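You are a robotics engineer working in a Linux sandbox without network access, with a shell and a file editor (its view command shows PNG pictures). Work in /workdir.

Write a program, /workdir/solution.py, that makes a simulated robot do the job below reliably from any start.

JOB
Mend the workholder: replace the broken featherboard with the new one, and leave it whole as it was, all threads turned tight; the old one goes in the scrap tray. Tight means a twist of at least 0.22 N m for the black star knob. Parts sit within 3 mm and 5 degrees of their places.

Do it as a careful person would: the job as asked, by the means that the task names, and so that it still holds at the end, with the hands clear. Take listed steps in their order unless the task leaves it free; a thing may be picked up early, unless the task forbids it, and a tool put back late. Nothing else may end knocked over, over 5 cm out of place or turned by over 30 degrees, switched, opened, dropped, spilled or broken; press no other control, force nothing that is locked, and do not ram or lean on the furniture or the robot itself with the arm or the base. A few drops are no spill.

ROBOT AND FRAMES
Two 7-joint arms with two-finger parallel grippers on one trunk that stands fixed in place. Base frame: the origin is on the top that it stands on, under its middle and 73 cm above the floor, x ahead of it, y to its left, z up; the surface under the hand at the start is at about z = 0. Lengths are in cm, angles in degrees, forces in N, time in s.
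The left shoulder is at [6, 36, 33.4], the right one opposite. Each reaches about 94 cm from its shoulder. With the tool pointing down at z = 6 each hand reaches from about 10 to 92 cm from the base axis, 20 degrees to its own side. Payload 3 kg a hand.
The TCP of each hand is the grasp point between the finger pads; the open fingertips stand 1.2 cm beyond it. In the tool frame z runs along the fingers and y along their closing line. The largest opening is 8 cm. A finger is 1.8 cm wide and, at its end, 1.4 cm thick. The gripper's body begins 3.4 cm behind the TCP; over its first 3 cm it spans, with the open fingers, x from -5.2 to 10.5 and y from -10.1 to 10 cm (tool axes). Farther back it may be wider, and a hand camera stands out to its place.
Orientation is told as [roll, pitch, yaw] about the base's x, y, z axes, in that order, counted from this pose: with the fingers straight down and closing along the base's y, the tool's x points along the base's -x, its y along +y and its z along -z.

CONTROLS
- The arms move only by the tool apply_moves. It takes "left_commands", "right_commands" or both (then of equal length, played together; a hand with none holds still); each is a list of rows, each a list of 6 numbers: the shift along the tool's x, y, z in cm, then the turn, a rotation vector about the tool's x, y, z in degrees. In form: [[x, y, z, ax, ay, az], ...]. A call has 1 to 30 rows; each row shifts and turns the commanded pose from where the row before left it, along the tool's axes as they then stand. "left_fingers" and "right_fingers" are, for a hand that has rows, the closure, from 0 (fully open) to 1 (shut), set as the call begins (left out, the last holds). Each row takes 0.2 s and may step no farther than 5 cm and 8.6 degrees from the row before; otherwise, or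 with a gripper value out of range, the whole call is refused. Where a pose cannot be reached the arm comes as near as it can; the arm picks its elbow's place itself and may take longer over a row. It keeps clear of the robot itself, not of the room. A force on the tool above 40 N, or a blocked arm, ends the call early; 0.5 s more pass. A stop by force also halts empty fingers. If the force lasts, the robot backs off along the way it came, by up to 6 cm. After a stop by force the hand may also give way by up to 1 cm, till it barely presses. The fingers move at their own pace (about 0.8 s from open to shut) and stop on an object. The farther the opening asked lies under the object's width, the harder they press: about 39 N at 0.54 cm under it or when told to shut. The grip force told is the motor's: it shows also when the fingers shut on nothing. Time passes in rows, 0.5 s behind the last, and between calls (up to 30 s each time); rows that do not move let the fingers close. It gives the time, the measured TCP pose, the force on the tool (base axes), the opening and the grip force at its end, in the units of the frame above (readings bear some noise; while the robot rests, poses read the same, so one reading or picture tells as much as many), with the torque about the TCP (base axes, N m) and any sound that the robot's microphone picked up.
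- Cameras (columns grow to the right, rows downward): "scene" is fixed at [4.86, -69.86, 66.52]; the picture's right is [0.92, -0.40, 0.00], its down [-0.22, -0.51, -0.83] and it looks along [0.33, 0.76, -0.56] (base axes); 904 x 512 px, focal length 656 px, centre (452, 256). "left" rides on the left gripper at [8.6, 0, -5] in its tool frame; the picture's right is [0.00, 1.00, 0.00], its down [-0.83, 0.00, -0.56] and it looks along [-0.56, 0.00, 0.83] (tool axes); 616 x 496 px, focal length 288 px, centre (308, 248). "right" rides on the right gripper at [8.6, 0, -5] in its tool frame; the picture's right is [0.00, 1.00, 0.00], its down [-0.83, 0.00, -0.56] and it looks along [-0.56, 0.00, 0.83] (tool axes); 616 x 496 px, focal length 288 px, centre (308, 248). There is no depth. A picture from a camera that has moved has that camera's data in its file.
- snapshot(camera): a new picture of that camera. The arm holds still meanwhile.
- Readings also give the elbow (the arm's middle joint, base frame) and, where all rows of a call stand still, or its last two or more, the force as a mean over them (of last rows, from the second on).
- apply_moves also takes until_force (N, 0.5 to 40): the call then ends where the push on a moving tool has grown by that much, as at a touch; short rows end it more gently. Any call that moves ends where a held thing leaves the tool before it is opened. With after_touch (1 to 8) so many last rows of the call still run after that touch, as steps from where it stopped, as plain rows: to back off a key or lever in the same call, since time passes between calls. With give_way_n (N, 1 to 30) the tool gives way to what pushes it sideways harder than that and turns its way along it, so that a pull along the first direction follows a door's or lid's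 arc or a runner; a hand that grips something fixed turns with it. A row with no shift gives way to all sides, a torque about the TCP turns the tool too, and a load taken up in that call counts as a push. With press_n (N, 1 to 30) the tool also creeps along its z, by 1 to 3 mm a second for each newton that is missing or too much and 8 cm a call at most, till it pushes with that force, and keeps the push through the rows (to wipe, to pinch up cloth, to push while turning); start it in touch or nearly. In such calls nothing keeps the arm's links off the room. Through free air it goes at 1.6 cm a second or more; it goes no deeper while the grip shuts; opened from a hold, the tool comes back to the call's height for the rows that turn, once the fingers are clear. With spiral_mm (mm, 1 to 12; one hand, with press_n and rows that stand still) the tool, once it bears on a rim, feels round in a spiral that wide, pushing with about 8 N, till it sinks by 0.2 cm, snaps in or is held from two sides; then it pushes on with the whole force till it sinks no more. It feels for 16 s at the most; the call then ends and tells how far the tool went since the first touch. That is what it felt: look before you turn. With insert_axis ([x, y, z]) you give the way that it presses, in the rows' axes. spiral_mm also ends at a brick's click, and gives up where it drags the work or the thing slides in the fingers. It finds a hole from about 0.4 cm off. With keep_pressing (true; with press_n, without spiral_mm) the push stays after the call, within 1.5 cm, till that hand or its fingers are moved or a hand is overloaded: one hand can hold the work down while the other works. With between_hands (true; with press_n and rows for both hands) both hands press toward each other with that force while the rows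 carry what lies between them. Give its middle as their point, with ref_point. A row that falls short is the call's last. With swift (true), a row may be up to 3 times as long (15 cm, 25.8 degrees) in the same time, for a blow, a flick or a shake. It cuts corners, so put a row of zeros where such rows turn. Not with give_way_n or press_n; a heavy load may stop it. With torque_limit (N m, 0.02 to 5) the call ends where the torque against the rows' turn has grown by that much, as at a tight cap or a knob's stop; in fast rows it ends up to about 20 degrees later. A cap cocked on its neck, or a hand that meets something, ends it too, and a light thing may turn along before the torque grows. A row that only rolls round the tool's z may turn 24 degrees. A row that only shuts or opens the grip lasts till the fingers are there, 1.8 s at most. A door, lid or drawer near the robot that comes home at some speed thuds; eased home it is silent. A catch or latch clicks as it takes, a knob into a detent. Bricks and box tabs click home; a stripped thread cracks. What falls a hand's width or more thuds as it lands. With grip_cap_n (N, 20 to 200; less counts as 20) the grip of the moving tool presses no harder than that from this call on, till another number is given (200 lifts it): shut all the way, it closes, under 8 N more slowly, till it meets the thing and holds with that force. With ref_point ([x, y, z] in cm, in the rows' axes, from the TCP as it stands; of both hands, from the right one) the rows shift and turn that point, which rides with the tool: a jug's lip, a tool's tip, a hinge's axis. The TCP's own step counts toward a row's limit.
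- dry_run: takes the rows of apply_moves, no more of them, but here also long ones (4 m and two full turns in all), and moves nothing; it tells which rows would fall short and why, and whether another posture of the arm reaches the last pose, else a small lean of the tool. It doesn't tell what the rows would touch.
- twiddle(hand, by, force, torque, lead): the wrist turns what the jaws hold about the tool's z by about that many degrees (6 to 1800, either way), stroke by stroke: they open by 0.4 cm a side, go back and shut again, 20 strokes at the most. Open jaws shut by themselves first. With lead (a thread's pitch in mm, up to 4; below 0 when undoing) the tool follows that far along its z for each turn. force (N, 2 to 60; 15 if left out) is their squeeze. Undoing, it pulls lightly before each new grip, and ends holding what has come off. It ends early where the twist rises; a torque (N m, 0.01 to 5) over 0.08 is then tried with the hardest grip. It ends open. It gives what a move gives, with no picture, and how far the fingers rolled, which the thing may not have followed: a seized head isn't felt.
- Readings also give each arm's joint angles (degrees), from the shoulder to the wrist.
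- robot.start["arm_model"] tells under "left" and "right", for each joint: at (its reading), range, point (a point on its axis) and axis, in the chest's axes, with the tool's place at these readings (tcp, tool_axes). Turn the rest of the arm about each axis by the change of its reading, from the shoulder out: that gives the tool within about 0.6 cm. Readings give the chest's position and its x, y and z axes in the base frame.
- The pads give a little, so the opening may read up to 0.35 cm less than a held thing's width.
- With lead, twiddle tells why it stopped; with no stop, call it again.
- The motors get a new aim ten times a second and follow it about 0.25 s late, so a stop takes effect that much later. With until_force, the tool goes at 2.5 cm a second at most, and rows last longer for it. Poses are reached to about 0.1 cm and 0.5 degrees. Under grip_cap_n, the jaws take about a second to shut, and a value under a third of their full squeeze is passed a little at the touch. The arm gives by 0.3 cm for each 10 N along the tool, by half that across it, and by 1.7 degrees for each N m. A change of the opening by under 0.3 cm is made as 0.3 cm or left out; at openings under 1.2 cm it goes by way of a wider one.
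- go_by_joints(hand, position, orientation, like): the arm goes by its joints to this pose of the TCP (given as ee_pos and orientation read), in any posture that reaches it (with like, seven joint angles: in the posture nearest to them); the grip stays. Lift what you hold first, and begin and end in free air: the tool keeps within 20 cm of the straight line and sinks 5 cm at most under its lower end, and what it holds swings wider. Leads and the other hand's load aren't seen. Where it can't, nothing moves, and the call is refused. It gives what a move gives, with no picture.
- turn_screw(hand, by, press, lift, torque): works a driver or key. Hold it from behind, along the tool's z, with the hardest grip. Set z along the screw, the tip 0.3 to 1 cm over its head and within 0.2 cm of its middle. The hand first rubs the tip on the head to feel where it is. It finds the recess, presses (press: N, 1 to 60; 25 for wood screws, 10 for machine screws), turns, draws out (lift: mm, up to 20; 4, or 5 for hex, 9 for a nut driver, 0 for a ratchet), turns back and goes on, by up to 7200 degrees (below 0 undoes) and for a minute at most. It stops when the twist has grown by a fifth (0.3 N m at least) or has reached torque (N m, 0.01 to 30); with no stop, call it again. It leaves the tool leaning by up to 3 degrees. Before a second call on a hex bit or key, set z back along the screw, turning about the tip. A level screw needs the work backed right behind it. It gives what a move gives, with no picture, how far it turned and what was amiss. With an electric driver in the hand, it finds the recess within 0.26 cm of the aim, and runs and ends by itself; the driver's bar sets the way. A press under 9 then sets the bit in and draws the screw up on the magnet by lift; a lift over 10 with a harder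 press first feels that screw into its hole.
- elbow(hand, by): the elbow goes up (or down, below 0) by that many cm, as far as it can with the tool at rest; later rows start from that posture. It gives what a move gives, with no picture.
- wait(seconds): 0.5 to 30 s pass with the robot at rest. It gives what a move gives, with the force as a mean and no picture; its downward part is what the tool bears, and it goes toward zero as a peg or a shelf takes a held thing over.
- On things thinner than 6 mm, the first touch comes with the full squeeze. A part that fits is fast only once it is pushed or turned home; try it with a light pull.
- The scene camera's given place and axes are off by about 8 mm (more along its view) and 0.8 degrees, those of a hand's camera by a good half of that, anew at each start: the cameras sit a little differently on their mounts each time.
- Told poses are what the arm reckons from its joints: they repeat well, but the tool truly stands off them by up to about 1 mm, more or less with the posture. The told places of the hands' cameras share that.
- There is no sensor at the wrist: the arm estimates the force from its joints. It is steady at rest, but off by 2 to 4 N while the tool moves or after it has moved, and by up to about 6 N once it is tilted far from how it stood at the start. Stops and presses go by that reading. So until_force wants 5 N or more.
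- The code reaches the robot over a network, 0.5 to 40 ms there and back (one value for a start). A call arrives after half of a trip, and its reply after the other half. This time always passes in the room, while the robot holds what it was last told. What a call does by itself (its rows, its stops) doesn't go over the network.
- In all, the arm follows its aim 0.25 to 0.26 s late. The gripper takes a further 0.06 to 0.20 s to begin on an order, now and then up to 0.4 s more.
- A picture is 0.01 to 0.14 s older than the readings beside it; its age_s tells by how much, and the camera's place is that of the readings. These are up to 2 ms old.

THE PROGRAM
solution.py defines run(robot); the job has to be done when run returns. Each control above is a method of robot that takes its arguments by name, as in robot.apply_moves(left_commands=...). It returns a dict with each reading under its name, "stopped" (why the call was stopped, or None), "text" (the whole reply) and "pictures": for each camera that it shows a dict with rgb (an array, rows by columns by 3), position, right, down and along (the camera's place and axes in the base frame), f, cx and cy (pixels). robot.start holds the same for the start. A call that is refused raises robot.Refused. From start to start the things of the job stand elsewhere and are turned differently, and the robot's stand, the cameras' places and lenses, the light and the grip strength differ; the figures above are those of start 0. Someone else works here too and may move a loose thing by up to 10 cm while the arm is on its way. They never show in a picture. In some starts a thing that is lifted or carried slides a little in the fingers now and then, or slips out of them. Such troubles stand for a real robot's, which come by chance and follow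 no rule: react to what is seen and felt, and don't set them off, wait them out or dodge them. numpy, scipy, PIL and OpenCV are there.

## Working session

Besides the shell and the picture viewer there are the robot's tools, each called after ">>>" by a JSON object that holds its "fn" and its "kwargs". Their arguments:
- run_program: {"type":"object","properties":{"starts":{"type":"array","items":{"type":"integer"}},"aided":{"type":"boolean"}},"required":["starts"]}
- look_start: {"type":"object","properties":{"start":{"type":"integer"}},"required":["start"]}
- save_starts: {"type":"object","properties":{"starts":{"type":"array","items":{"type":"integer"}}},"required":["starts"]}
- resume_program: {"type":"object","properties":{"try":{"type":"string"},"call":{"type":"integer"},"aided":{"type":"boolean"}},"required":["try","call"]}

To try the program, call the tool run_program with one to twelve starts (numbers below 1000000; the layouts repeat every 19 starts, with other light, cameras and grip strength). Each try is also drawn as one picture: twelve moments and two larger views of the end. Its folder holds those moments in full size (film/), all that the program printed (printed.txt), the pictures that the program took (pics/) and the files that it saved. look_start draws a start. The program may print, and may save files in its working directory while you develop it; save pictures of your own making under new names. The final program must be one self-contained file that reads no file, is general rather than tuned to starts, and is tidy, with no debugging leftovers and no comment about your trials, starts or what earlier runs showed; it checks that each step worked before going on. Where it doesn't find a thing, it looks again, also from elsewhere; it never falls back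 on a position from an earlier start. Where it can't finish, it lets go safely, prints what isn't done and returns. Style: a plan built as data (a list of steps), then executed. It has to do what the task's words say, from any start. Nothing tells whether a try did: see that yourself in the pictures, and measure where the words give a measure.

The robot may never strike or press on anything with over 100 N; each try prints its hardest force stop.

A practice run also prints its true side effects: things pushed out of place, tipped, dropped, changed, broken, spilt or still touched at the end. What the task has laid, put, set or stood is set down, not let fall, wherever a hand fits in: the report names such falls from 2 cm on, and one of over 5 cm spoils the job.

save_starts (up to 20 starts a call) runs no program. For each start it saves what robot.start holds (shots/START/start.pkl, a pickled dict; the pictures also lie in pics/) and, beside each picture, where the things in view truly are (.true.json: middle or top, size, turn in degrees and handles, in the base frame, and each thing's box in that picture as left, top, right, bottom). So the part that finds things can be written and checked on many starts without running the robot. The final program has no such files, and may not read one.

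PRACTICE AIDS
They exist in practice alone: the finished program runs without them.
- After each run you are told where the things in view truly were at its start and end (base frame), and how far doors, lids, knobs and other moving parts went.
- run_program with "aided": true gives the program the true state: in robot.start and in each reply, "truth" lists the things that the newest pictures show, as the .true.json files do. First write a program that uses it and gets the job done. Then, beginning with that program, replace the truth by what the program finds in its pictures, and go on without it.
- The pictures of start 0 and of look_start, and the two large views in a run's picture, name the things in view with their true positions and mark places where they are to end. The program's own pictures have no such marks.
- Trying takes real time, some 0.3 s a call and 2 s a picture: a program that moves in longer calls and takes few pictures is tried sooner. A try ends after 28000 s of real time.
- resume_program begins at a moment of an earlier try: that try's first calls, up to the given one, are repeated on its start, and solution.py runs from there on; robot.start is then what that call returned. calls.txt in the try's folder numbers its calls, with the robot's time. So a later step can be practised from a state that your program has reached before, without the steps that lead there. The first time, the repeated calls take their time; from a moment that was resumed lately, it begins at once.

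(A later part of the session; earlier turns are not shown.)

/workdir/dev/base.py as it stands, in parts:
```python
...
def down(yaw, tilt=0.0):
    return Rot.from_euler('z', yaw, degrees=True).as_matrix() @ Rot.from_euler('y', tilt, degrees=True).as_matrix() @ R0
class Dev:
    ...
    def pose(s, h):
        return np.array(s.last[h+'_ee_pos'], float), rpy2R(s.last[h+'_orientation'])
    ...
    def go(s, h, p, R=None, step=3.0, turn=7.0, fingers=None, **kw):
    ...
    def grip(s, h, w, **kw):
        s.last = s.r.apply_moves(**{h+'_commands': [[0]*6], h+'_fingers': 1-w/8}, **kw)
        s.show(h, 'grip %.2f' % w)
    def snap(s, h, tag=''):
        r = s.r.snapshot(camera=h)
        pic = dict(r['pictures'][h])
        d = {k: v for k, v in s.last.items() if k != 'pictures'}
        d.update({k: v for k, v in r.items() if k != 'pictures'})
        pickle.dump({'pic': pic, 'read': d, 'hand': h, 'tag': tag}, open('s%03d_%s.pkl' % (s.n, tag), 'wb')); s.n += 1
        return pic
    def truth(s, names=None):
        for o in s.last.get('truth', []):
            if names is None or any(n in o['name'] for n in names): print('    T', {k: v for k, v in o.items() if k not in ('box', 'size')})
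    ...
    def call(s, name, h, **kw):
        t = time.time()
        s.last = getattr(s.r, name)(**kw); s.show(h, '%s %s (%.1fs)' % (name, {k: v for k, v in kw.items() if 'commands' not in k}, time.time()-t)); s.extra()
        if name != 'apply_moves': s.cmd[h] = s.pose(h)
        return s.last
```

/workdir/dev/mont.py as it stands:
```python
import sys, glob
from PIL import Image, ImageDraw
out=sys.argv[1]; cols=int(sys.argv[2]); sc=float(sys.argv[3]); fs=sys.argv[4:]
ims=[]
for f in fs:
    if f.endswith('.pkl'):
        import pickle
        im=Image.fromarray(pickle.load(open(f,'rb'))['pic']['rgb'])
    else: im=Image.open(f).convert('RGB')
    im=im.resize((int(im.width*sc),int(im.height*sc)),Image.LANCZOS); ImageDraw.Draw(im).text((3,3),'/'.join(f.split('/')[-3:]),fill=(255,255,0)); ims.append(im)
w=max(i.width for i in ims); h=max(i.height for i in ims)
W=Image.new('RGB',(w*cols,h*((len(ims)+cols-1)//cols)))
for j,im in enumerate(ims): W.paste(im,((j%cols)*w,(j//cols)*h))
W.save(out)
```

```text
go [39.02 50.34 42.  ] t 2.1 [39.01, 50.31, 41.98] [0.2, 22.0, 23.8] F [0.1, 0.4, -0.3] M [-0.23, 0.15, 0.11] w 8.0 g 0.0 q [-27.1, -21.2, 3.2, 125.3, 0.7, 97.8, -0.7] stop None
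go [54.89 10.95 40.  ] t 3.1 [54.85, 10.91, 40.09] [0.0, -0.1, 0.0] F [-0.3, -0.6, -0.5] M [0.0, -0.03, 0.02] w 8.0 g 0.2 q [40.0, 22.4, 5.0, 77.9, -1.9, 79.7, 44.9] stop None
go [ 31.97 -11.06  42.  ] t 5.2 [31.92, -11.15, 42.0] [0.0, 21.7, 43.8] F [0.4, 0.0, -0.3] M [0.14, -0.04, 0.04] w 8.0 g 0.0 q [37.1, -21.5, 5.7, 125.5, 1.4, 97.6, -1.8] stop None
go [52.29 30.39 30.  ] t 7.6 [52.26, 30.31, 30.01] [-0.1, 0.2, -45.0] F [1.2, 0.3, -0.4] M [-0.17, -0.09, -0.01] w 8.0 g 0.1 q [-6.3, -12.0, 12.9, 136.7, 3.2, 55.3, -40.6] stop None
go [52.29 30.39 19.  ] t 8.8 [52.34, 30.42, 18.96] [-0.1, 0.2, -44.9] F [0.0, 0.5, 0.1] M [-0.06, -0.05, 0.2] w 8.0 g 0.0 q [-6.3, -0.5, 13.2, 142.9, 0.2, 37.8, -38.2] stop None
go [52.29 30.39 18.  ] t 10.5 [52.23, 30.37, 17.98] [0.1, -15.2, -90.2] F [0.6, -0.7, 0.2] M [0.1, 0.2, 0.05] w 8.0 g 0.0 q [-6.9, 0.8, 10.9, 143.4, 25.2, 37.5, -106.5] stop None
go [53.7 31.8 18. ] t 12.4 [53.68, 31.78, 17.99] [0.1, 0.0, -135.0] F [0.0, -0.5, 0.6] M [0.01, -0.01, 0.1] w 8.0 g 0.1 q [-6.0, 2.4, 11.0, 141.1, -0.7, 36.4, -129.4] stop None
go [52.29 30.39 20.  ] t 14.2 [52.26, 30.43, 20.01] [0.0, 15.1, 179.9] F [-0.3, -0.2, -0.6] M [0.13, -0.13, 0.17] w 8.0 g 0.1 q [-2.9, -5.7, 10.0, 153.0, -2.7, 17.7, -170.5] stop None
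go [52.29 30.39 19.  ] t 18.6 [52.26, 30.48, 18.98] [0.0, -0.1, 134.8] F [1.0, -0.6, 0.3] M [0.02, 0.16, 0.13] w 8.0 g 0.1 q [96.5, -44.7, -89.1, 138.7, -55.8, 58.3, -179.6] stop None

start 13: the program ran to its end; ended at 15 s after 19 calls; force stops 0; side effects: none; picture: runs/007_start13/film.png
truly, at the start (base frame, cm): new featherboard middle [20.2, 20.1, 0.7], turned 46.0 degrees; walnut spacer middle [40.5, 45.5, 4.2], turned -90.0 degrees; orange featherboard middle [40.5, 42.1, 5.9], turned -90.0 degrees; thick brass washer middle [40.5, 49.5, 7.0], turned -90.0 degrees; thick brass washer middle [40.5, 41.5, 7.0], turned -90.0 degrees; black star knob middle [40.5, 49.5, 8.7], turned -90.0 degrees; black star knob middle [40.5, 41.5, 8.7], turned -90.0 degrees; broken featherboard middle [40.5, 42.1, 2.5], turned -90.0 degrees; feather scrap top [28.7, 73.4, 0.4], turned -78.0 degrees; featherboard leaflet middle [60.0, 40.4, 13.3], turned -95.0 degrees
truly, at the end (base frame, cm): new featherboard middle [20.2, 20.1, 0.7], turned 46.0 degrees; walnut spacer middle [40.5, 45.5, 4.2], turned -90.0 degrees; orange featherboard middle [40.5, 42.1, 5.9], turned -90.0 degrees; thick brass washer middle [40.5, 49.5, 7.0], turned -90.0 degrees; thick brass washer middle [40.5, 41.5, 7.0], turned -90.0 degrees; black star knob middle [40.5, 49.5, 8.7], turned -90.0 degrees; black star knob middle [40.5, 41.5, 8.7], turned -90.0 degrees; broken featherboard middle [40.5, 42.1, 2.5], turned -90.0 degrees; feather scrap top [28.7, 73.4, 0.4], turned -78.0 degrees; featherboard leaflet middle [60.0, 40.4, 13.3], turned -95.0 degrees; scrap tray middle [28.7, 73.4, 1.5], turned -78.0 degrees
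go [39.64 46.63 40.  ] t 1.0 [39.65, 46.62, 40.0] [0.1, -0.1, -0.1] F [-3.2, -0.2, 1.7] M [-0.18, -0.59, 0.3] w 8.0 g 0.0 q [-15.5, -37.6, -1.6, 143.8, -1.0, 73.7, -16.6] stop None
go [40.33 46.85 42.  ] t 2.4 [40.32, 46.78, 42.04] [0.1, 22.0, 17.6] F [-1.1, 0.4, 0.2] M [-0.27, -0.43, 0.15] w 8.0 g 0.1 q [-18.9, -21.1, 1.3, 125.2, 0.2, 97.9, -0.3] stop None
go [56.  9. 40.] t 3.1 [56.02, 9.0, 40.05] [0.1, -0.1, 0.0] F [0.4, 0.6, -1.2] M [-0.05, 0.1, 0.02] w 8.0 g 0.1 q [38.3, 21.4, 4.6, 79.5, -1.7, 79.1, 42.9] stop None
go [ 32.76 -11.92  42.  ] t 5.1 [32.75, -11.95, 41.98] [0.2, 21.8, 41.9] F [1.0, 1.4, -1.3] M [-0.15, 0.18, -0.1] w 8.0 g 0.1 q [35.8, -21.4, 5.2, 125.4, 1.5, 97.7, -1.6] stop None
go [40.5 43.5 30. ] t 6.5 [40.47, 43.47, 30.05] [0.0, -0.1, 0.1] F [-2.4, 1.3, -1.8] M [-0.31, -0.26, 0.07] w 8.0 g 0.0 q [-13.4, -33.2, 1.2, 155.6, 0.7, 57.4, -12.7] stop None
go [40.5 43.5 19. ] t 7.7 [40.43, 43.53, 19.03] [0.0, -0.1, 0.2] F [0.2, -0.4, -1.0] M [0.0, -0.06, 0.15] w 8.0 g 0.0 q [-13.2, -19.6, 1.0, 163.6, 0.6, 35.9, -12.6] stop None
go [40.5 43.5 18. ] t 9.5 [40.44, 43.51, 17.95] [0.3, -14.9, -45.3] F [-1.0, 0.6, -1.7] M [-0.31, -0.25, 0.13] w 8.0 g 0.1 q [5.0, -21.2, -22.2, 168.7, 12.6, 24.2, -72.8] stop None
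go [40.5 45.5 18. ] t 11.3 [40.52, 45.57, 17.96] [0.0, -0.1, -90.2] F [-0.9, -1.2, -2.3] M [-0.18, -0.15, 0.2] w 8.0 g 0.0 q [3.0, -17.6, -20.8, 162.7, -10.8, 34.3, -98.0] stop None
go [40.5 43.5 20. ] t 13.0 [40.54, 43.48, 20.07] [-0.1, 15.2, -135.4] F [-1.5, -0.6, -1.2] M [-0.07, -0.17, 0.25] w 8.0 g 0.1 q [1.5, -25.7, -16.9, 169.5, -35.4, 26.2, -119.3] stop None
go [40.5 43.5 19. ] t 14.8 [40.51, 43.53, 18.97] [0.0, -0.1, 179.8] F [-0.4, 0.2, -0.1] M [-0.16, -0.15, 0.28] w 8.0 g 0.1 q [19.8, -23.0, -36.3, 162.7, -21.9, 38.4, -176.9] stop None
```

```bash
cd /workdir; ls -ld --time-style=full-iso runs/*/solution.py runs/*/film.png | awk '{print $7,$9}' | tail -26
```

```text
00:00:00.000000000 runs/006_start0/film.png
09:50:30.870145194 runs/006_start0/solution.py
00:00:00.000000000 runs/007_start0/film.png
09:59:40.786002452 runs/007_start0/solution.py
00:00:00.000000000 runs/007_start1/film.png
10:00:06.948316037 runs/007_start1/solution.py
00:00:00.000000000 runs/007_start11/film.png
10:00:05.456581041 runs/007_start11/solution.py
00:00:00.000000000 runs/007_start13/film.png
09:59:41.304759971 runs/007_start13/solution.py
00:00:00.000000000 runs/007_start2/film.png
10:00:05.321144783 runs/007_start2/solution.py
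00:00:00.000000000 runs/007_start3/film.png
10:00:30.281413229 runs/007_start3/solution.py
00:00:00.000000000 runs/007_start4/film.png
10:00:30.674157211 runs/007_start4/solution.py
00:00:00.000000000 runs/007_start5/film.png
10:00:30.181575132 runs/007_start5/solution.py
00:00:00.000000000 runs/007_start6/film.png
10:00:05.971181146 runs/007_start6/solution.py
00:00:00.000000000 runs/007_start7/film.png
09:59:41.193366445 runs/007_start7/solution.py
00:00:00.000000000 runs/007_start8/film.png
09:59:41.753383585 runs/007_start8/solution.py
00:00:00.000000000 runs/007_start9/film.png
10:00:29.846583808 runs/007_start9/solution.py
```

```bash
cd /workdir/runs; python3 ../dev/mont.py ../m.png 6 0.5 $(for s in 0 1 2 3 4 5 6 7 8 9 11 13; do echo 007_start$s/s00[01]_*.pkl; done); python3 ../dev/mont.py ../m1.png 6 0.5 $(for s in 1 4 7 11; do echo 007_start$s/s00[3-8]_*.pkl; done)
```

```text
(no output)
```

View /workdir/m.png

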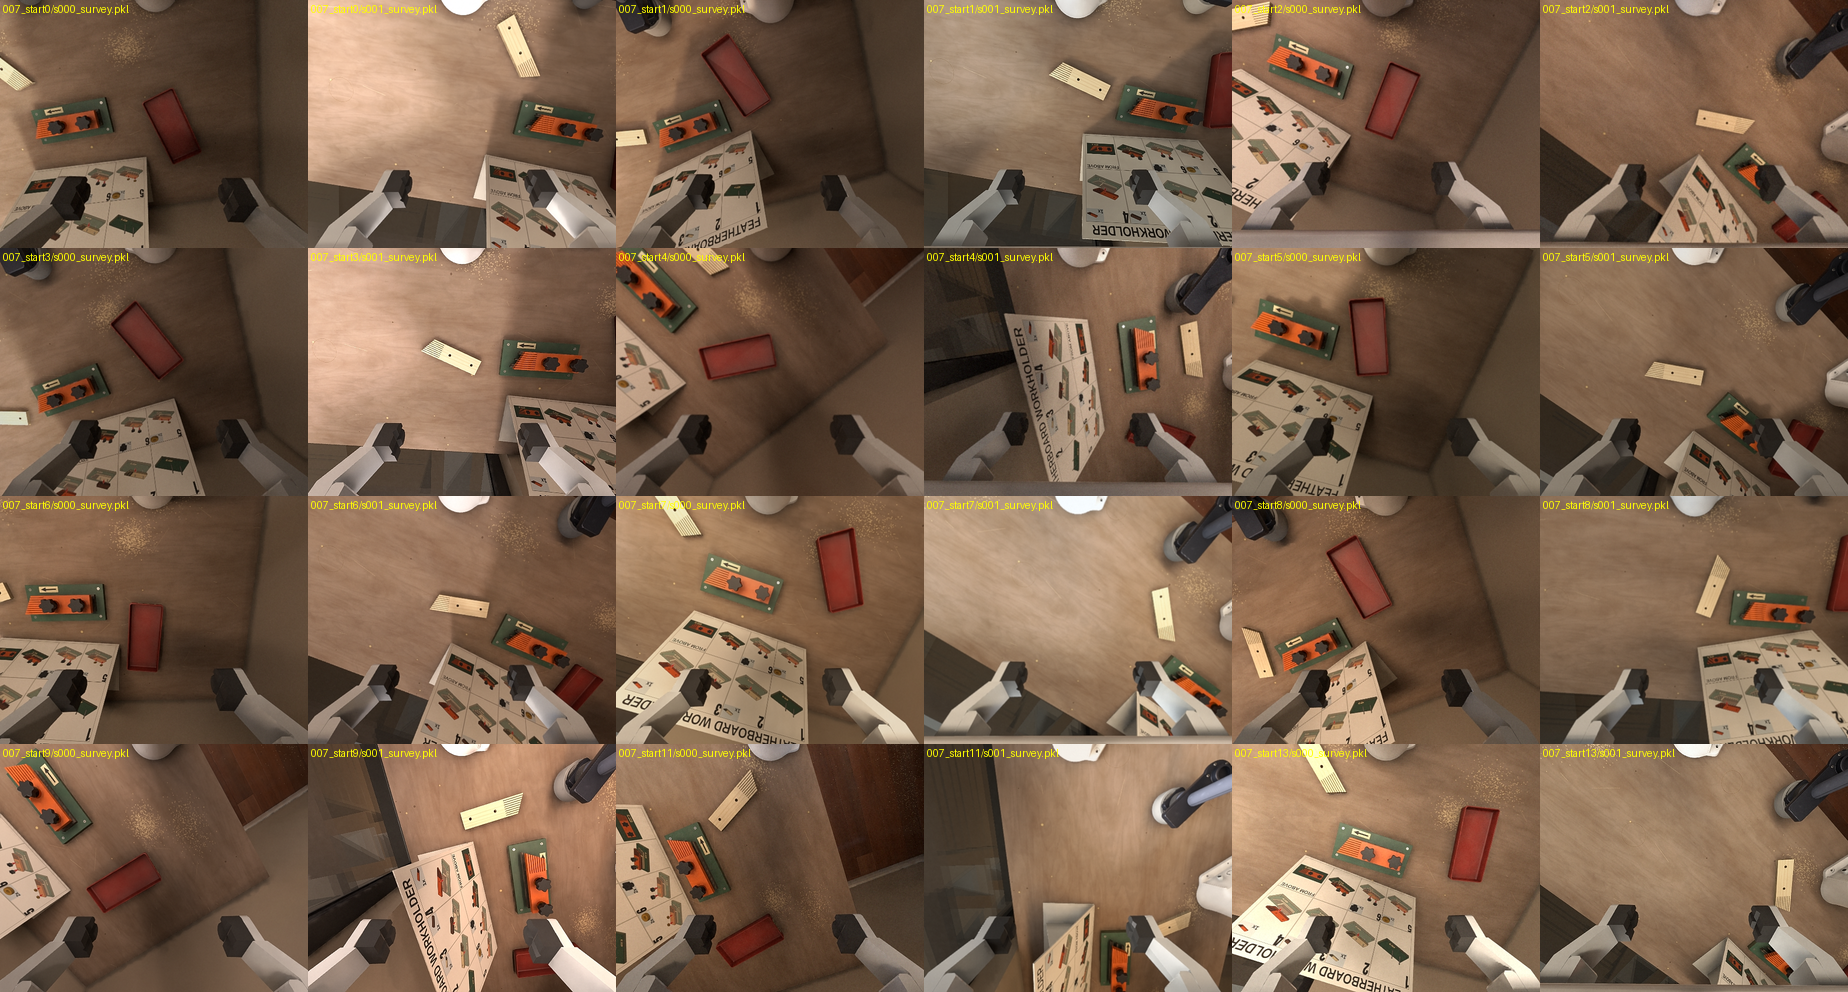

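View /workdir/m1.png

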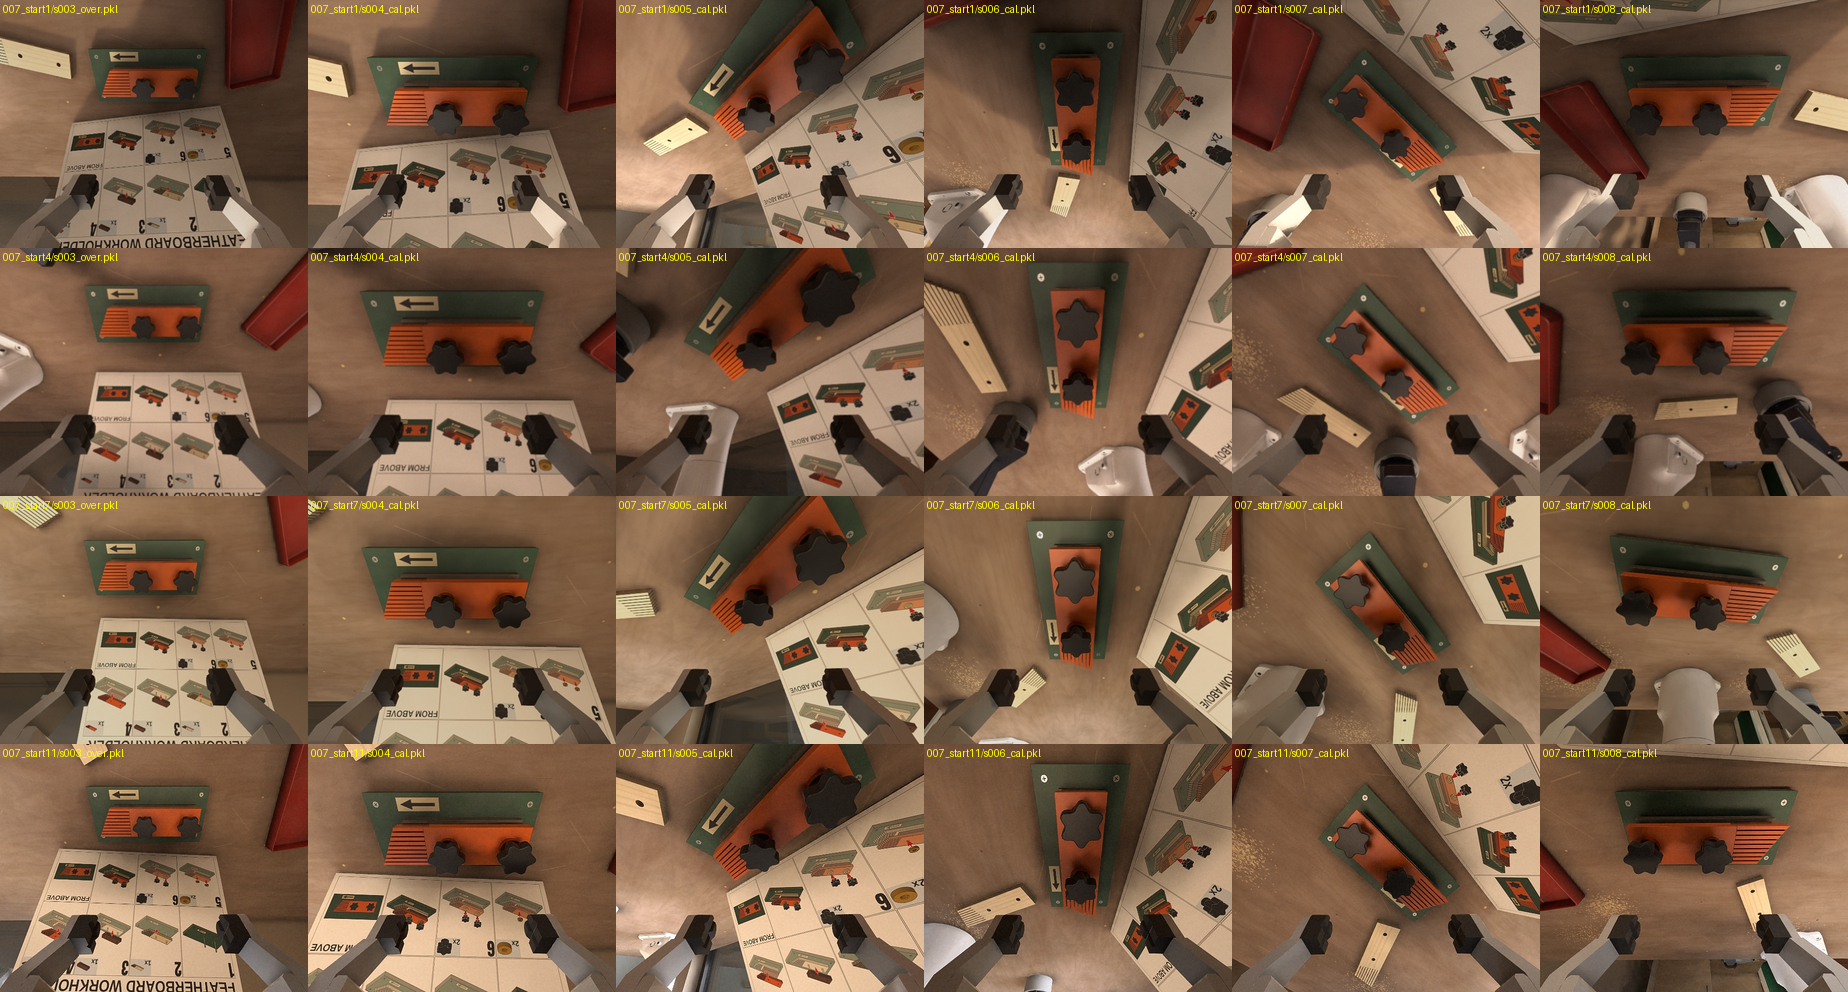

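```bash
cd /workdir; tail -4 runs/006_start0/calls.txt; cat >> dev/base.py <<'EOF'
import sys
_out = open('log.txt', 'w')
_print = print
def print(*a, **k):
    k.pop('flush', None); _print(*a, file=_out, flush=True, **k)
EOF
cat > dev/e6.py <<'EOF'
def run(robot):
    d = Dev(robot)
    h='left'
    def put(p, R, z):
        d.go(h, [p[0],p[1],z+1.5], R)
        d.go(h, [p[0],p[1],z-1], R, step=0.3, until_force=6)
    def U(a): return np.array([np.cos(np.radians(a)),np.sin(np.radians(a))])
    P=list(np.array([48.2,34.5])-3.4*U(16))
    d.go(h, P+[12], down(16)); put(P, down(16), 2.4); d.grip(h,6.4); d.go(h,P+[15]); d.snap(h,'intray'); d.truth(['broken'])
    d.go(h, [40.5, 5.5, 15], down(-90)); d.snap(h,'studs')
    d.go(h, [40.5, 1.5, 11], down(-90)); d.snap(h,'studs')
    for dy in (0,0.3,0.6,-0.3,-0.6):
        d.go(h, [40.5, 5.5+dy, 5.5], down(-90), fingers=0.1)
        d.go(h, [40.5, 5.5+dy, 3.1], step=0.4, until_force=6)
        d.go(h, [40.5, 5.5+dy, 5.5])
    d.go(h, [40.5, 5.5, 12])
    d.go(h, [43.5, 5.5, 10.5], down(0)); d.snap(h,'studs')
    d.go(h, [36, 5.5, 25], down(0)); d.snap(h,'all')
    d.go(h, [36, -10, 25], down(0)); d.snap(h,'all')
    c=np.array([20.1,-15.5]); P=list(c-3.4*U(40))
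    d.go(h, P+[12], down(-140)); d.snap(h,'new'); d.go(h,P+[1.6]); d.grip(h,0); d.go(h,P+[6]); d.go(h,P+[6],down(-50)); put(P,down(-50),1.6); d.grip(h,7); d.go(h,P+[8])
    d.go(h,P+[8],down(-140)); d.go(h,P+[8],down(-230)); d.snap(h,'new'); d.go(h,P+[2.0]); d.grip(h,0); d.go(h,P+[12]); d.snap(h,'newhold'); d.truth(['new'])
    d.go(h,[30,-10,13],down(-160)); d.go(h,[40.5,5.5,12],down(-90)); d.snap(h,'newover'); d.truth(['new'])
    for dx,dy in ((0,0),(0.1,0),(0.2,0),(-0.1,0),(-0.2,0),(0,0.1),(0,0.2),(0,-0.1),(0,-0.2),(0.3,0)):
        print('offset',dx,dy)
        d.go(h,[40.5+dx,5.5+dy,11]); d.go(h,[40.5+dx,5.5+dy,9.5],step=0.25,until_force=15); d.truth(['new'])
        d.go(h,[40.5+dx,5.5+dy,11],step=0.5)
    d.go(h,[40.5+0.3,5.5+0.2,10.7])
    d.call('apply_moves',h,left_commands=[[0]*6]*10,press_n=10,spiral_mm=5); d.cmd[h]=(d.pose(h)[0],down(-90)); d.truth(['new'])
    p=d.cmd[h][0]
    d.go(h,[p[0],p[1],3.0],step=0.4,until_force=15); d.truth(['new'])
    d.grip(h,7); d.go(h,[40.5,5.5,14]); d.snap(h,'newon'); d.truth(['new'])
EOF
cat dev/base.py dev/e6.py > solution.py
```

```text
180 440.3 s apply_moves
181 442.0 s apply_moves
182 442.0 s snapshot
183 443.5 s apply_moves
```

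>>> {"fn": "resume_program", "kwargs": {"try": "006_start0", "call": 182, "aided": true}}

```text
start 0: the program crashed; ended at 464 s after 18 calls; force stops 3, the hardest at 45 N; side effects: none; picture: runs/008_start0/film.png
truly, at the start (base frame, cm): new featherboard middle [20.1, -15.5, 0.7], turned 40.0 degrees; walnut spacer middle [40.5, 5.5, 4.2], turned -90.0 degrees; orange featherboard middle [40.5, 2.1, 5.9], turned -90.0 degrees; thick brass washer middle [40.5, 9.5, 7.0], turned -90.0 degrees; thick brass washer middle [40.5, 1.5, 7.0], turned -90.0 degrees; black star knob middle [40.5, 9.5, 8.7], turned -90.0 degrees; black star knob middle [40.5, 1.5, 8.7], turned -90.0 degrees; broken featherboard middle [40.5, 2.1, 2.5], turned -90.0 degrees; feather scrap top [48.2, 34.5, 0.4], turned -74.0 degrees; scrap tray middle [48.2, 34.5, 1.5], turned -74.0 degrees; featherboard leaflet middle [66.5, 2.3, 13.3], turned -92.0 degrees
truly, at the end (base frame, cm): new featherboard middle [20.1, -15.5, 0.7], turned 40.0 degrees; walnut spacer middle [40.5, 5.5, 4.2], turned -90.0 degrees; orange featherboard middle [40.6, 2.1, 5.9], turned -90.0 degrees; thick brass washer middle [29.9, -1.0, 0.4], turned -45.0 degrees; thick brass washer middle [48.6, 2.1, 1.3], turned -136.0 degrees; black star knob middle [26.9, 4.1, 1.4], turned 121.0 degrees; black star knob middle [26.0, 10.2, 1.4], turned 0.0 degrees; broken featherboard middle [40.5, 2.1, 2.5], turned -90.0 degrees; featherboard leaflet middle [70.2, 3.9, 13.3], turned -90.0 degrees; scrap tray middle [48.0, 34.5, 1.5], turned -73.0 degrees
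Traceback (most recent call last):
  File "solution.py", line 79, in run
    d.go(h, [40.5, 5.5+dy, 3.1], step=0.4, until_force=6)
    ~~~~^^^^^^^^^^^^^^^^^^^^^^^^^^^^^^^^^^^^^^^^^^^^^^^^^
  File "solution.py", line 37, in go
    if 'limit' in s.last['stopped']: raise RuntimeError('force stop')
                                     ^^^^^^^^^^^^^^^^^^^^^^^^^^^^^^^^
RuntimeError: force stop
```

```bash
cd /workdir; grep -v "^   X .\"left joints" runs/008_start0/log.txt | sed 's/ q \[[^]]*\]//; s/(left hand): the force on the tool changed.*//; s/, .foot_top_z/ ft/' | cut -c1-250 | grep -v "^go.*stop None"
```

```text
go [44.93 33.56  1.4 ] t 447.6 [44.73, 33.51, 1.65] [0.2, 0.7, 15.9] F [0.0, 1.5, 1.4] M [-0.07, 0.2, 0.12] w 0.0 g 0.0 stop stopped in row 9 
grip 6.40 t 449.0 [44.74, 33.51, 1.68] [0.2, 0.6, 15.9] F [0.2, 1.0, 1.7] M [0.05, 0.19, 0.06] w 6.36 g 0.0 stop None
    T {'name': 'broken featherboard', 'centre': [40.5, 2.1, 2.5], 'yaw': -90.0, 'tilt': 0 ft': [1.8, 3.2]}
go [40.5  5.5  3.1] t 458.2 [40.32, 5.41, 3.83] [-0.7, -0.2, -89.9] F [0.3, 0.5, 2.3] M [0.2, 0.04, -0.02] w 7.16 g 0.1 stop stopped in row 6 
go [40.5  5.8  3.1] t 461.3 [40.24, 5.76, 3.85] [-0.7, -0.1, -89.9] F [0.7, 0.1, 2.5] M [0.09, -0.12, 0.11] w 7.16 g 0.1 stop stopped in row 6 
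go [40.5  6.1  3.1] t 464.3 [40.3, 6.1, 3.84] [-0.7, -0.1, -89.9] F [-0.9, 1.1, 1.9] M [-0.01, -0.13, 0.07] w 7.16 g 0.1 stop stopped in row 6 (left hand): the force on the tool passed its limit at 40 N (the readings are from after the stop); the com
```

View /workdir/runs/008_start0/film.png

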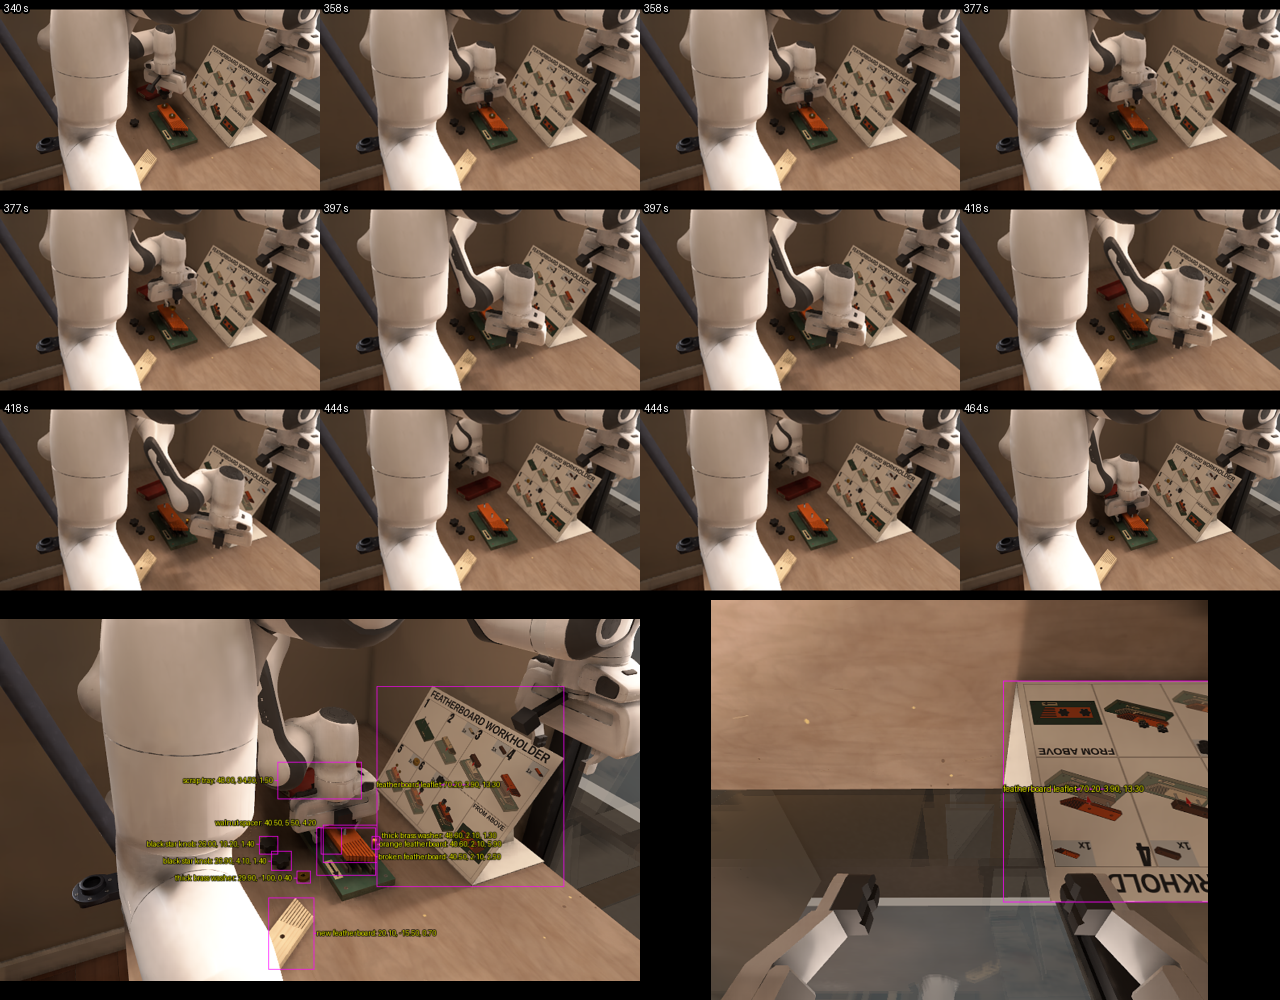

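```bash
cd /workdir; paste <(sed -n '96,184p' runs/006_start0/calls.txt) <(sed -n '96,184p' runs/008_start0/calls.txt) | awk 'NR%4==0'; ls runs/008_start0 runs/008_start0/film
```

```text
99 341.3 s apply_moves	99 341.3 s apply_moves
103 349.0 s apply_moves	103 349.0 s apply_moves
107 353.5 s snapshot	107 353.5 s snapshot
111 357.8 s snapshot	111 357.8 s snapshot
115 362.5 s apply_moves	115 362.5 s apply_moves
119 366.3 s snapshot	119 366.3 s snapshot
123 372.5 s apply_moves	123 372.5 s apply_moves
127 375.8 s apply_moves	127 375.8 s apply_moves
131 380.1 s apply_moves	131 378.4 s apply_moves
135 383.9 s apply_moves	135 382.1 s apply_moves
139 389.4 s snapshot	139 387.6 s snapshot
143 393.1 s snapshot	143 391.0 s snapshot
147 397.3 s apply_moves	147 395.2 s apply_moves
151 403.3 s apply_moves	151 401.9 s apply_moves
155 410.0 s apply_moves	155 408.6 s apply_moves
159 414.6 s apply_moves	159 412.9 s apply_moves
163 417.2 s apply_moves	163 415.4 s apply_moves
167 423.5 s apply_moves	167 422.2 s apply_moves
171 427.6 s snapshot	171 426.3 s snapshot
175 434.2 s snapshot	175 432.3 s snapshot
179 438.3 s snapshot	179 436.4 s snapshot
183 443.5 s apply_moves	183 443.9 s apply_moves
runs/008_start0:
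calls.txt
film
film.png
log.txt
pics
printed.txt
s000_intray.pkl
s001_studs.pkl
s002_studs.pkl
solution.py

runs/008_start0/film:
00_340s.png
01_358s.png
02_358s.png
03_377s.png
04_377s.png
05_397s.png
06_397s.png
07_418s.png
08_418s.png
09_444s.png
10_444s.png
11_464s.png
```

```bash
cd /workdir; cat > dev/e7.py <<'EOF'
def run(robot):
    d = Dev(robot); h='left'
    T={o['name']:o for o in robot.start['truth']}
    key=T['new featherboard']['centre'][0]
    cx,cy=T['orange featherboard']['centre'][:2]; cy+=3.4
    def rel(rows, **kw):
        d.call('apply_moves', h, left_commands=rows, **kw)
        p,R=d.cmd[h]
        for r in rows: p=p+R@np.array(r[:3],float); R=R@Rot.from_rotvec(r[3:],degrees=True).as_matrix()
        d.cmd[h]=d.pose(h) if d.last['stopped'] else (p,R)
    def put(p, R, z):
        d.go(h, [p[0],p[1],z+1.5], R); d.go(h, [p[0],p[1],z-1], R, step=0.3, until_force=6)
    def unscrew(y, n=9):
        d.go(h,[cx,y,16],down(-100),fingers=1-5.4/8); d.go(h,[cx,y,16],down(-210)); d.go(h,[cx,y,9.6],step=2)
        for i in range(n):
            rel([[0]*6], left_fingers=1.0, grip_cap_n=200)
            rel([[0,0,-0.125/15,0,0,-24]]*10)
            rel([[0]*6], left_fingers=1-5.0/8)
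            rel([[0,0,0,0,0,24]]*10)
        if n<9: return
        rel([[0]*6], left_fingers=1.0)
        rel([[0,0,-0.125/15,0,0,-24]]*10)
        d.go(h,[cx,y,12.5],step=0.5,until_force=10); d.truth(['knob'])
        d.go(h,[cx,y,12.5],down(-90))
    def tk(): d.snap(h,'k'); d.truth(['knob'])
    if key==20.1:
        y=cy-4
        d.go(h,[cx,y,16],down(-90),fingers=1-5.4/8); d.go(h,[cx,y,9.6],step=2)
        d.call('twiddle',h,hand=h,by=-120,force=30,lead=-1.25,torque=1.0); tk()
        for tq in (0.15,0.25,0.35,0.5,0.7,1.0,1.5):
            d.call('twiddle',h,hand=h,by=240,force=30,lead=1.25,torque=tq); tk()
    if key==38.8:
        y=cy-4
        d.go(h,[cx,y,16],down(-90),fingers=1-5.4/8); d.go(h,[cx,y,9.6],step=2)
        rel([[0]*6], left_fingers=1.0, grip_cap_n=200)
        for i in range(10): rel([[0,0,0,0,0,-1.5]]+[[0]*6]*2); tk()
        rel([[0,0,0,0,0,-10]]*4); tk()
        for i in range(40): rel([[0,0,0,0,0,3]]+[[0]*6]*2); tk()
    if key==24.4:
        y=cy-4; unscrew(y)
        for dx,dy in ((0,0),(0.1,0),(0.2,0),(0,0.2),(0.3,0),(0,-0.3)):
            print('OFFSET',dx,dy)
            d.go(h,[cx+dx,y+dy,11.3],down(30)); d.go(h,[cx+dx,y+dy,9.8],step=0.2,until_force=8); d.truth(['knob'])
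            rel([[0,0,0.125/15,0,0,24]]*10); d.truth(['knob'])
            p=d.cmd[h][0]
            d.go(h,p+[0,0,0.8],step=0.1,until_force=8); d.truth(['knob'])
            if d.last['stopped']:
                rel([[0,0,-0.125/15,0,0,-24]]*12); d.go(h,[cx+dx,y+dy,11.3],step=0.1,until_force=8); d.truth(['knob'])
            else: d.go(h,[cx+dx,y+dy,11.3],down(-90))
        d.go(h,[cx,y,13],down(-30)); d.go(h,[30,20,13]); put([30,20],down(-30),2.6); d.grip(h,5.4); d.go(h,[30,20,14]); d.go(h,[cx,y,14],down(-90),fingers=0.5)
        d.go(h,[cx,y,7.9],step=1); d.grip(h,0); d.go(h,[cx,y,10.2],step=0.5)
        for dx,dy in ((0,0),(0.1,0),(0.2,0),(0,0.2),(0.3,0),(0,-0.3),(-0.4,0)):
            print('OFFSET',dx,dy)
            d.go(h,[cx+dx,y+dy,10.2]); d.go(h,[cx+dx,y+dy,8.5],step=0.25,until_force=12); d.truth(['washer']); d.go(h,[cx+dx,y+dy,10.2],step=0.5)
    if key==27.3:
        for y,P in ((cy+4,[30,22]),(cy-4,[29,14])):
            unscrew(y); d.go(h,P+[13]); put(P,down(-90),2.6); d.grip(h,5.4); d.go(h,P+[14])
        for y,P in ((cy+4,[28,5]),(cy-4,[28,-3])):
            d.go(h,[cx,y,14],down(-90),fingers=0.5); d.go(h,[cx,y,7.9],step=1); d.grip(h,0); d.go(h,[cx,y,11],step=0.5); d.go(h,P+[11]); put(P,down(-90),1.3); d.grip(h,4.2); d.go(h,P+[14]); d.truth(['washer'])
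        d.go(h,[cx,cy,14],fingers=0.1); d.go(h,[cx,cy,6.5],step=1); d.grip(h,0); d.go(h,[cx,cy,10.3],step=0.5)
        for dx,dy in ((0,0),(0.1,0),(0.2,0),(-0.1,0),(-0.2,0),(0,0.1),(0,0.2),(0,-0.1),(0,-0.2),(0.3,0)):
            print('OFFSET',dx,dy)
            d.go(h,[cx+dx,cy+dy,10.3]); d.go(h,[cx+dx,cy+dy,8.8],step=0.25,until_force=15); d.truth(['orange']); d.go(h,[cx+dx,cy+dy,10.3],step=0.5)
        d.go(h,[cx+0.25,cy+0.15,10.0])
        d.call('apply_moves',h,left_commands=[[0]*6]*10,press_n=10,spiral_mm=5); d.cmd[h]=d.pose(h); d.truth(['orange'])
        p=d.cmd[h][0]; d.go(h,[p[0],p[1],12],step=0.5)
        d.go(h,[40,-18,12],down(-90)); put([40,-18],down(-90),1.3); d.grip(h,7); d.go(h,[40,-18,14])
        d.go(h,[cx,cy,14]); d.go(h,[cx,cy,4.9],step=1); d.grip(h,0); d.go(h,[cx,cy,12],step=0.7); d.go(h,[18,-8,12]); put([18,-8],down(-90),1.7); d.grip(h,7.2); d.go(h,[18,-8,14]); d.go(h,[cx,cy,14])
        for dy in (0,0.3,0.6,-0.3,-0.6):
            print('DEPTH',dy)
            d.go(h, [cx, cy+dy, 5.5]); d.go(h, [cx, cy+dy, 3.1], step=0.3, until_force=6); d.go(h, [cx, cy+dy, 5.5])
        d.go(h,[cx,cy,14]); d.snap(h,'studs'); d.go(h,[cx,cy-4,11]); d.snap(h,'studs'); d.go(h,[cx+3,cy,11],down(0)); d.snap(h,'studs'); d.go(h,[cx-2,cy,11],down(0)); d.snap(h,'studs')
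EOF
cat dev/base.py dev/e7.py > solution.py
```

```text
(no output)
```

>>> {"fn": "run_program", "kwargs": {"starts": [0,6,14,17], "aided": true}}

```text
start 0: the program ran to its end; ended at 120 s after 18 calls; force stops 1, the hardest at 40 N; side effects: feather knob1 is still touched; picture: runs/009_start0/film.png
truly, at the start (base frame, cm): new featherboard middle [20.1, -15.5, 0.7], turned 40.0 degrees; walnut spacer middle [40.5, 5.5, 4.2], turned -90.0 degrees; orange featherboard middle [40.5, 2.1, 5.9], turned -90.0 degrees; thick brass washer middle [40.5, 9.5, 7.0], turned -90.0 degrees; thick brass washer middle [40.5, 1.5, 7.0], turned -90.0 degrees; black star knob middle [40.5, 9.5, 8.7], turned -90.0 degrees; black star knob middle [40.5, 1.5, 8.7], turned -90.0 degrees; broken featherboard middle [40.5, 2.1, 2.5], turned -90.0 degrees; feather scrap top [48.2, 34.5, 0.4], turned -74.0 degrees; scrap tray middle [48.2, 34.5, 1.5], turned -74.0 degrees; featherboard leaflet middle [66.5, 2.3, 13.3], turned -92.0 degrees
truly, at the end (base frame, cm): new featherboard middle [20.1, -15.5, 0.7], turned 40.0 degrees; walnut spacer middle [40.5, 5.5, 4.2], turned -90.0 degrees; orange featherboard middle [40.5, 2.1, 5.9], turned -90.0 degrees; thick brass washer middle [40.5, 1.5, 7.0], turned -90.0 degrees; black star knob middle [40.5, 9.5, 8.7], turned -90.0 degrees; black star knob middle [40.5, 1.5, 8.7], turned -149.0 degrees; broken featherboard middle [40.5, 2.1, 2.5], turned -90.0 degrees; featherboard leaflet middle [66.5, 2.3, 13.3], turned -92.0 degrees; scrap tray middle [48.2, 34.5, 1.5], turned -74.0 degrees

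start 6: the program ran to its end; ended at 67 s after 105 calls; force stops 0; side effects: feather knob1 is still touched; picture: runs/009_start6/film.png
truly, at the start (base frame, cm): new featherboard middle [38.8, -21.7, 0.7], turned -75.0 degrees; walnut spacer middle [40.5, 10.5, 4.2], turned -90.0 degrees; orange featherboard middle [40.5, 7.1, 5.9], turned -90.0 degrees; thick brass washer middle [40.5, 14.5, 7.0], turned -90.0 degrees; thick brass washer middle [40.5, 6.5, 7.0], turned -90.0 degrees; black star knob middle [40.5, 14.5, 8.7], turned -90.0 degrees; black star knob middle [40.5, 6.5, 8.7], turned -90.0 degrees; broken featherboard middle [40.5, 7.1, 2.5], turned -90.0 degrees; feather scrap top [53.1, 32.4, 0.4], turned -95.0 degrees; featherboard leaflet middle [63.6, 1.5, 13.3], turned -94.0 degrees; scrap tray middle [53.1, 32.4, 1.5], turned -95.0 degrees
truly, at the end (base frame, cm): new featherboard middle [38.8, -21.7, 0.7], turned -75.0 degrees; walnut spacer middle [40.5, 10.5, 4.2], turned -90.0 degrees; orange featherboard middle [40.5, 7.1, 5.9], turned -90.0 degrees; thick brass washer middle [40.5, 14.5, 7.0], turned -90.0 degrees; thick brass washer middle [40.5, 6.5, 7.0], turned -90.0 degrees; black star knob middle [40.5, 14.5, 8.7], turned -90.0 degrees; black star knob middle [40.5, 6.5, 8.7], turned -142.0 degrees; broken featherboard middle [40.5, 7.1, 2.5], turned -90.0 degrees; featherboard leaflet middle [63.6, 1.5, 13.3], turned -94.0 degrees; scrap tray middle [53.1, 32.4, 1.5], turned -95.0 degrees

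start 14: the program crashed; ended at 132 s after 63 calls; force stops 1, the hardest at 40 N; side effects: feather knob1 is still touched; picture: runs/009_start14/film.png
truly, at the start (base frame, cm): new featherboard middle [24.4, -13.5, 0.7], turned -65.0 degrees; walnut spacer middle [40.5, 5.5, 4.2], turned -90.0 degrees; orange featherboard middle [40.5, 2.1, 5.9], turned -90.0 degrees; thick brass washer middle [40.5, 9.5, 7.0], turned -90.0 degrees; thick brass washer middle [40.5, 1.5, 7.0], turned -90.0 degrees; black star knob middle [40.5, 9.5, 8.7], turned -90.0 degrees; black star knob middle [40.5, 1.5, 8.7], turned -90.0 degrees; broken featherboard middle [40.5, 2.1, 2.5], turned -90.0 degrees; featherboard leaflet middle [66.6, 7.5, 13.3], turned -88.0 degrees; scrap tray middle [40.0, 35.0, 1.5], turned -91.0 degrees
truly, at the end (base frame, cm): new featherboard middle [24.4, -13.5, 0.7], turned -65.0 degrees; walnut spacer middle [40.5, 5.5, 4.2], turned -90.0 degrees; orange featherboard middle [40.5, 2.1, 5.9], turned -90.0 degrees; thick brass washer middle [40.5, 1.5, 7.0], turned -90.0 degrees; black star knob middle [40.5, 1.5, 9.6], turned 151.0 degrees; broken featherboard middle [40.5, 2.1, 2.5], turned -90.0 degrees; featherboard leaflet middle [66.6, 7.5, 13.3], turned -88.0 degrees; scrap tray middle [40.0, 35.0, 1.5], turned -91.0 degrees
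Traceback (most recent call last):
  File "solution.py", line 108, in run
    d.go(h,[cx+dx,y+dy,11.3],down(30)); d.go(h,[cx+dx,y+dy,9.8],step=0.2,until_force=8); d.truth(['knob'])
                                        ~~~~^^^^^^^^^^^^^^^^^^^^^^^^^^^^^^^^^^^^^^^^^^^
  File "solution.py", line 37, in go
    if 'limit' in s.last['stopped']: raise RuntimeError('force stop')
                                     ^^^^^^^^^^^^^^^^^^^^^^^^^^^^^^^^
RuntimeError: force stop

start 17: the program ran to its end; ended at 316 s after 189 calls; force stops 0; side effects: none; picture: runs/009_start17/film.png
truly, at the start (base frame, cm): new featherboard middle [27.3, -31.2, 0.7], turned -34.0 degrees; walnut spacer middle [40.5, 5.5, 4.2], turned -90.0 degrees; orange featherboard middle [40.5, 2.1, 5.9], turned -90.0 degrees; thick brass washer middle [40.5, 9.5, 7.0], turned -90.0 degrees; thick brass washer middle [40.5, 1.5, 7.0], turned -90.0 degrees; black star knob middle [40.5, 9.5, 8.7], turned -90.0 degrees; black star knob middle [40.5, 1.5, 8.7], turned -90.0 degrees; broken featherboard middle [40.5, 2.1, 2.5], turned -90.0 degrees; feather scrap top [39.5, 32.1, 0.4], turned -90.0 degrees; scrap tray middle [39.5, 32.1, 1.5], turned -90.0 degrees; featherboard leaflet middle [59.7, 3.3, 13.3], turned -92.0 degrees
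truly, at the end (base frame, cm): new featherboard middle [27.3, -31.2, 0.7], turned -34.0 degrees; walnut spacer middle [18.1, -8.1, 1.0], turned -90.0 degrees; orange featherboard middle [40.1, -21.4, 0.7], turned -89.0 degrees; thick brass washer middle [28.0, 5.0, 0.4], turned -90.0 degrees; thick brass washer middle [28.0, -2.9, 0.4], turned -90.0 degrees; black star knob middle [30.0, 22.2, 1.4], turned 31.0 degrees; black star knob middle [29.0, 14.2, 1.4], turned 30.0 degrees; broken featherboard middle [40.5, 2.1, 2.5], turned -90.0 degrees; featherboard leaflet middle [59.7, 3.3, 13.3], turned -92.0 degrees; scrap tray middle [39.5, 32.1, 1.5], turned -90.0 degrees
```

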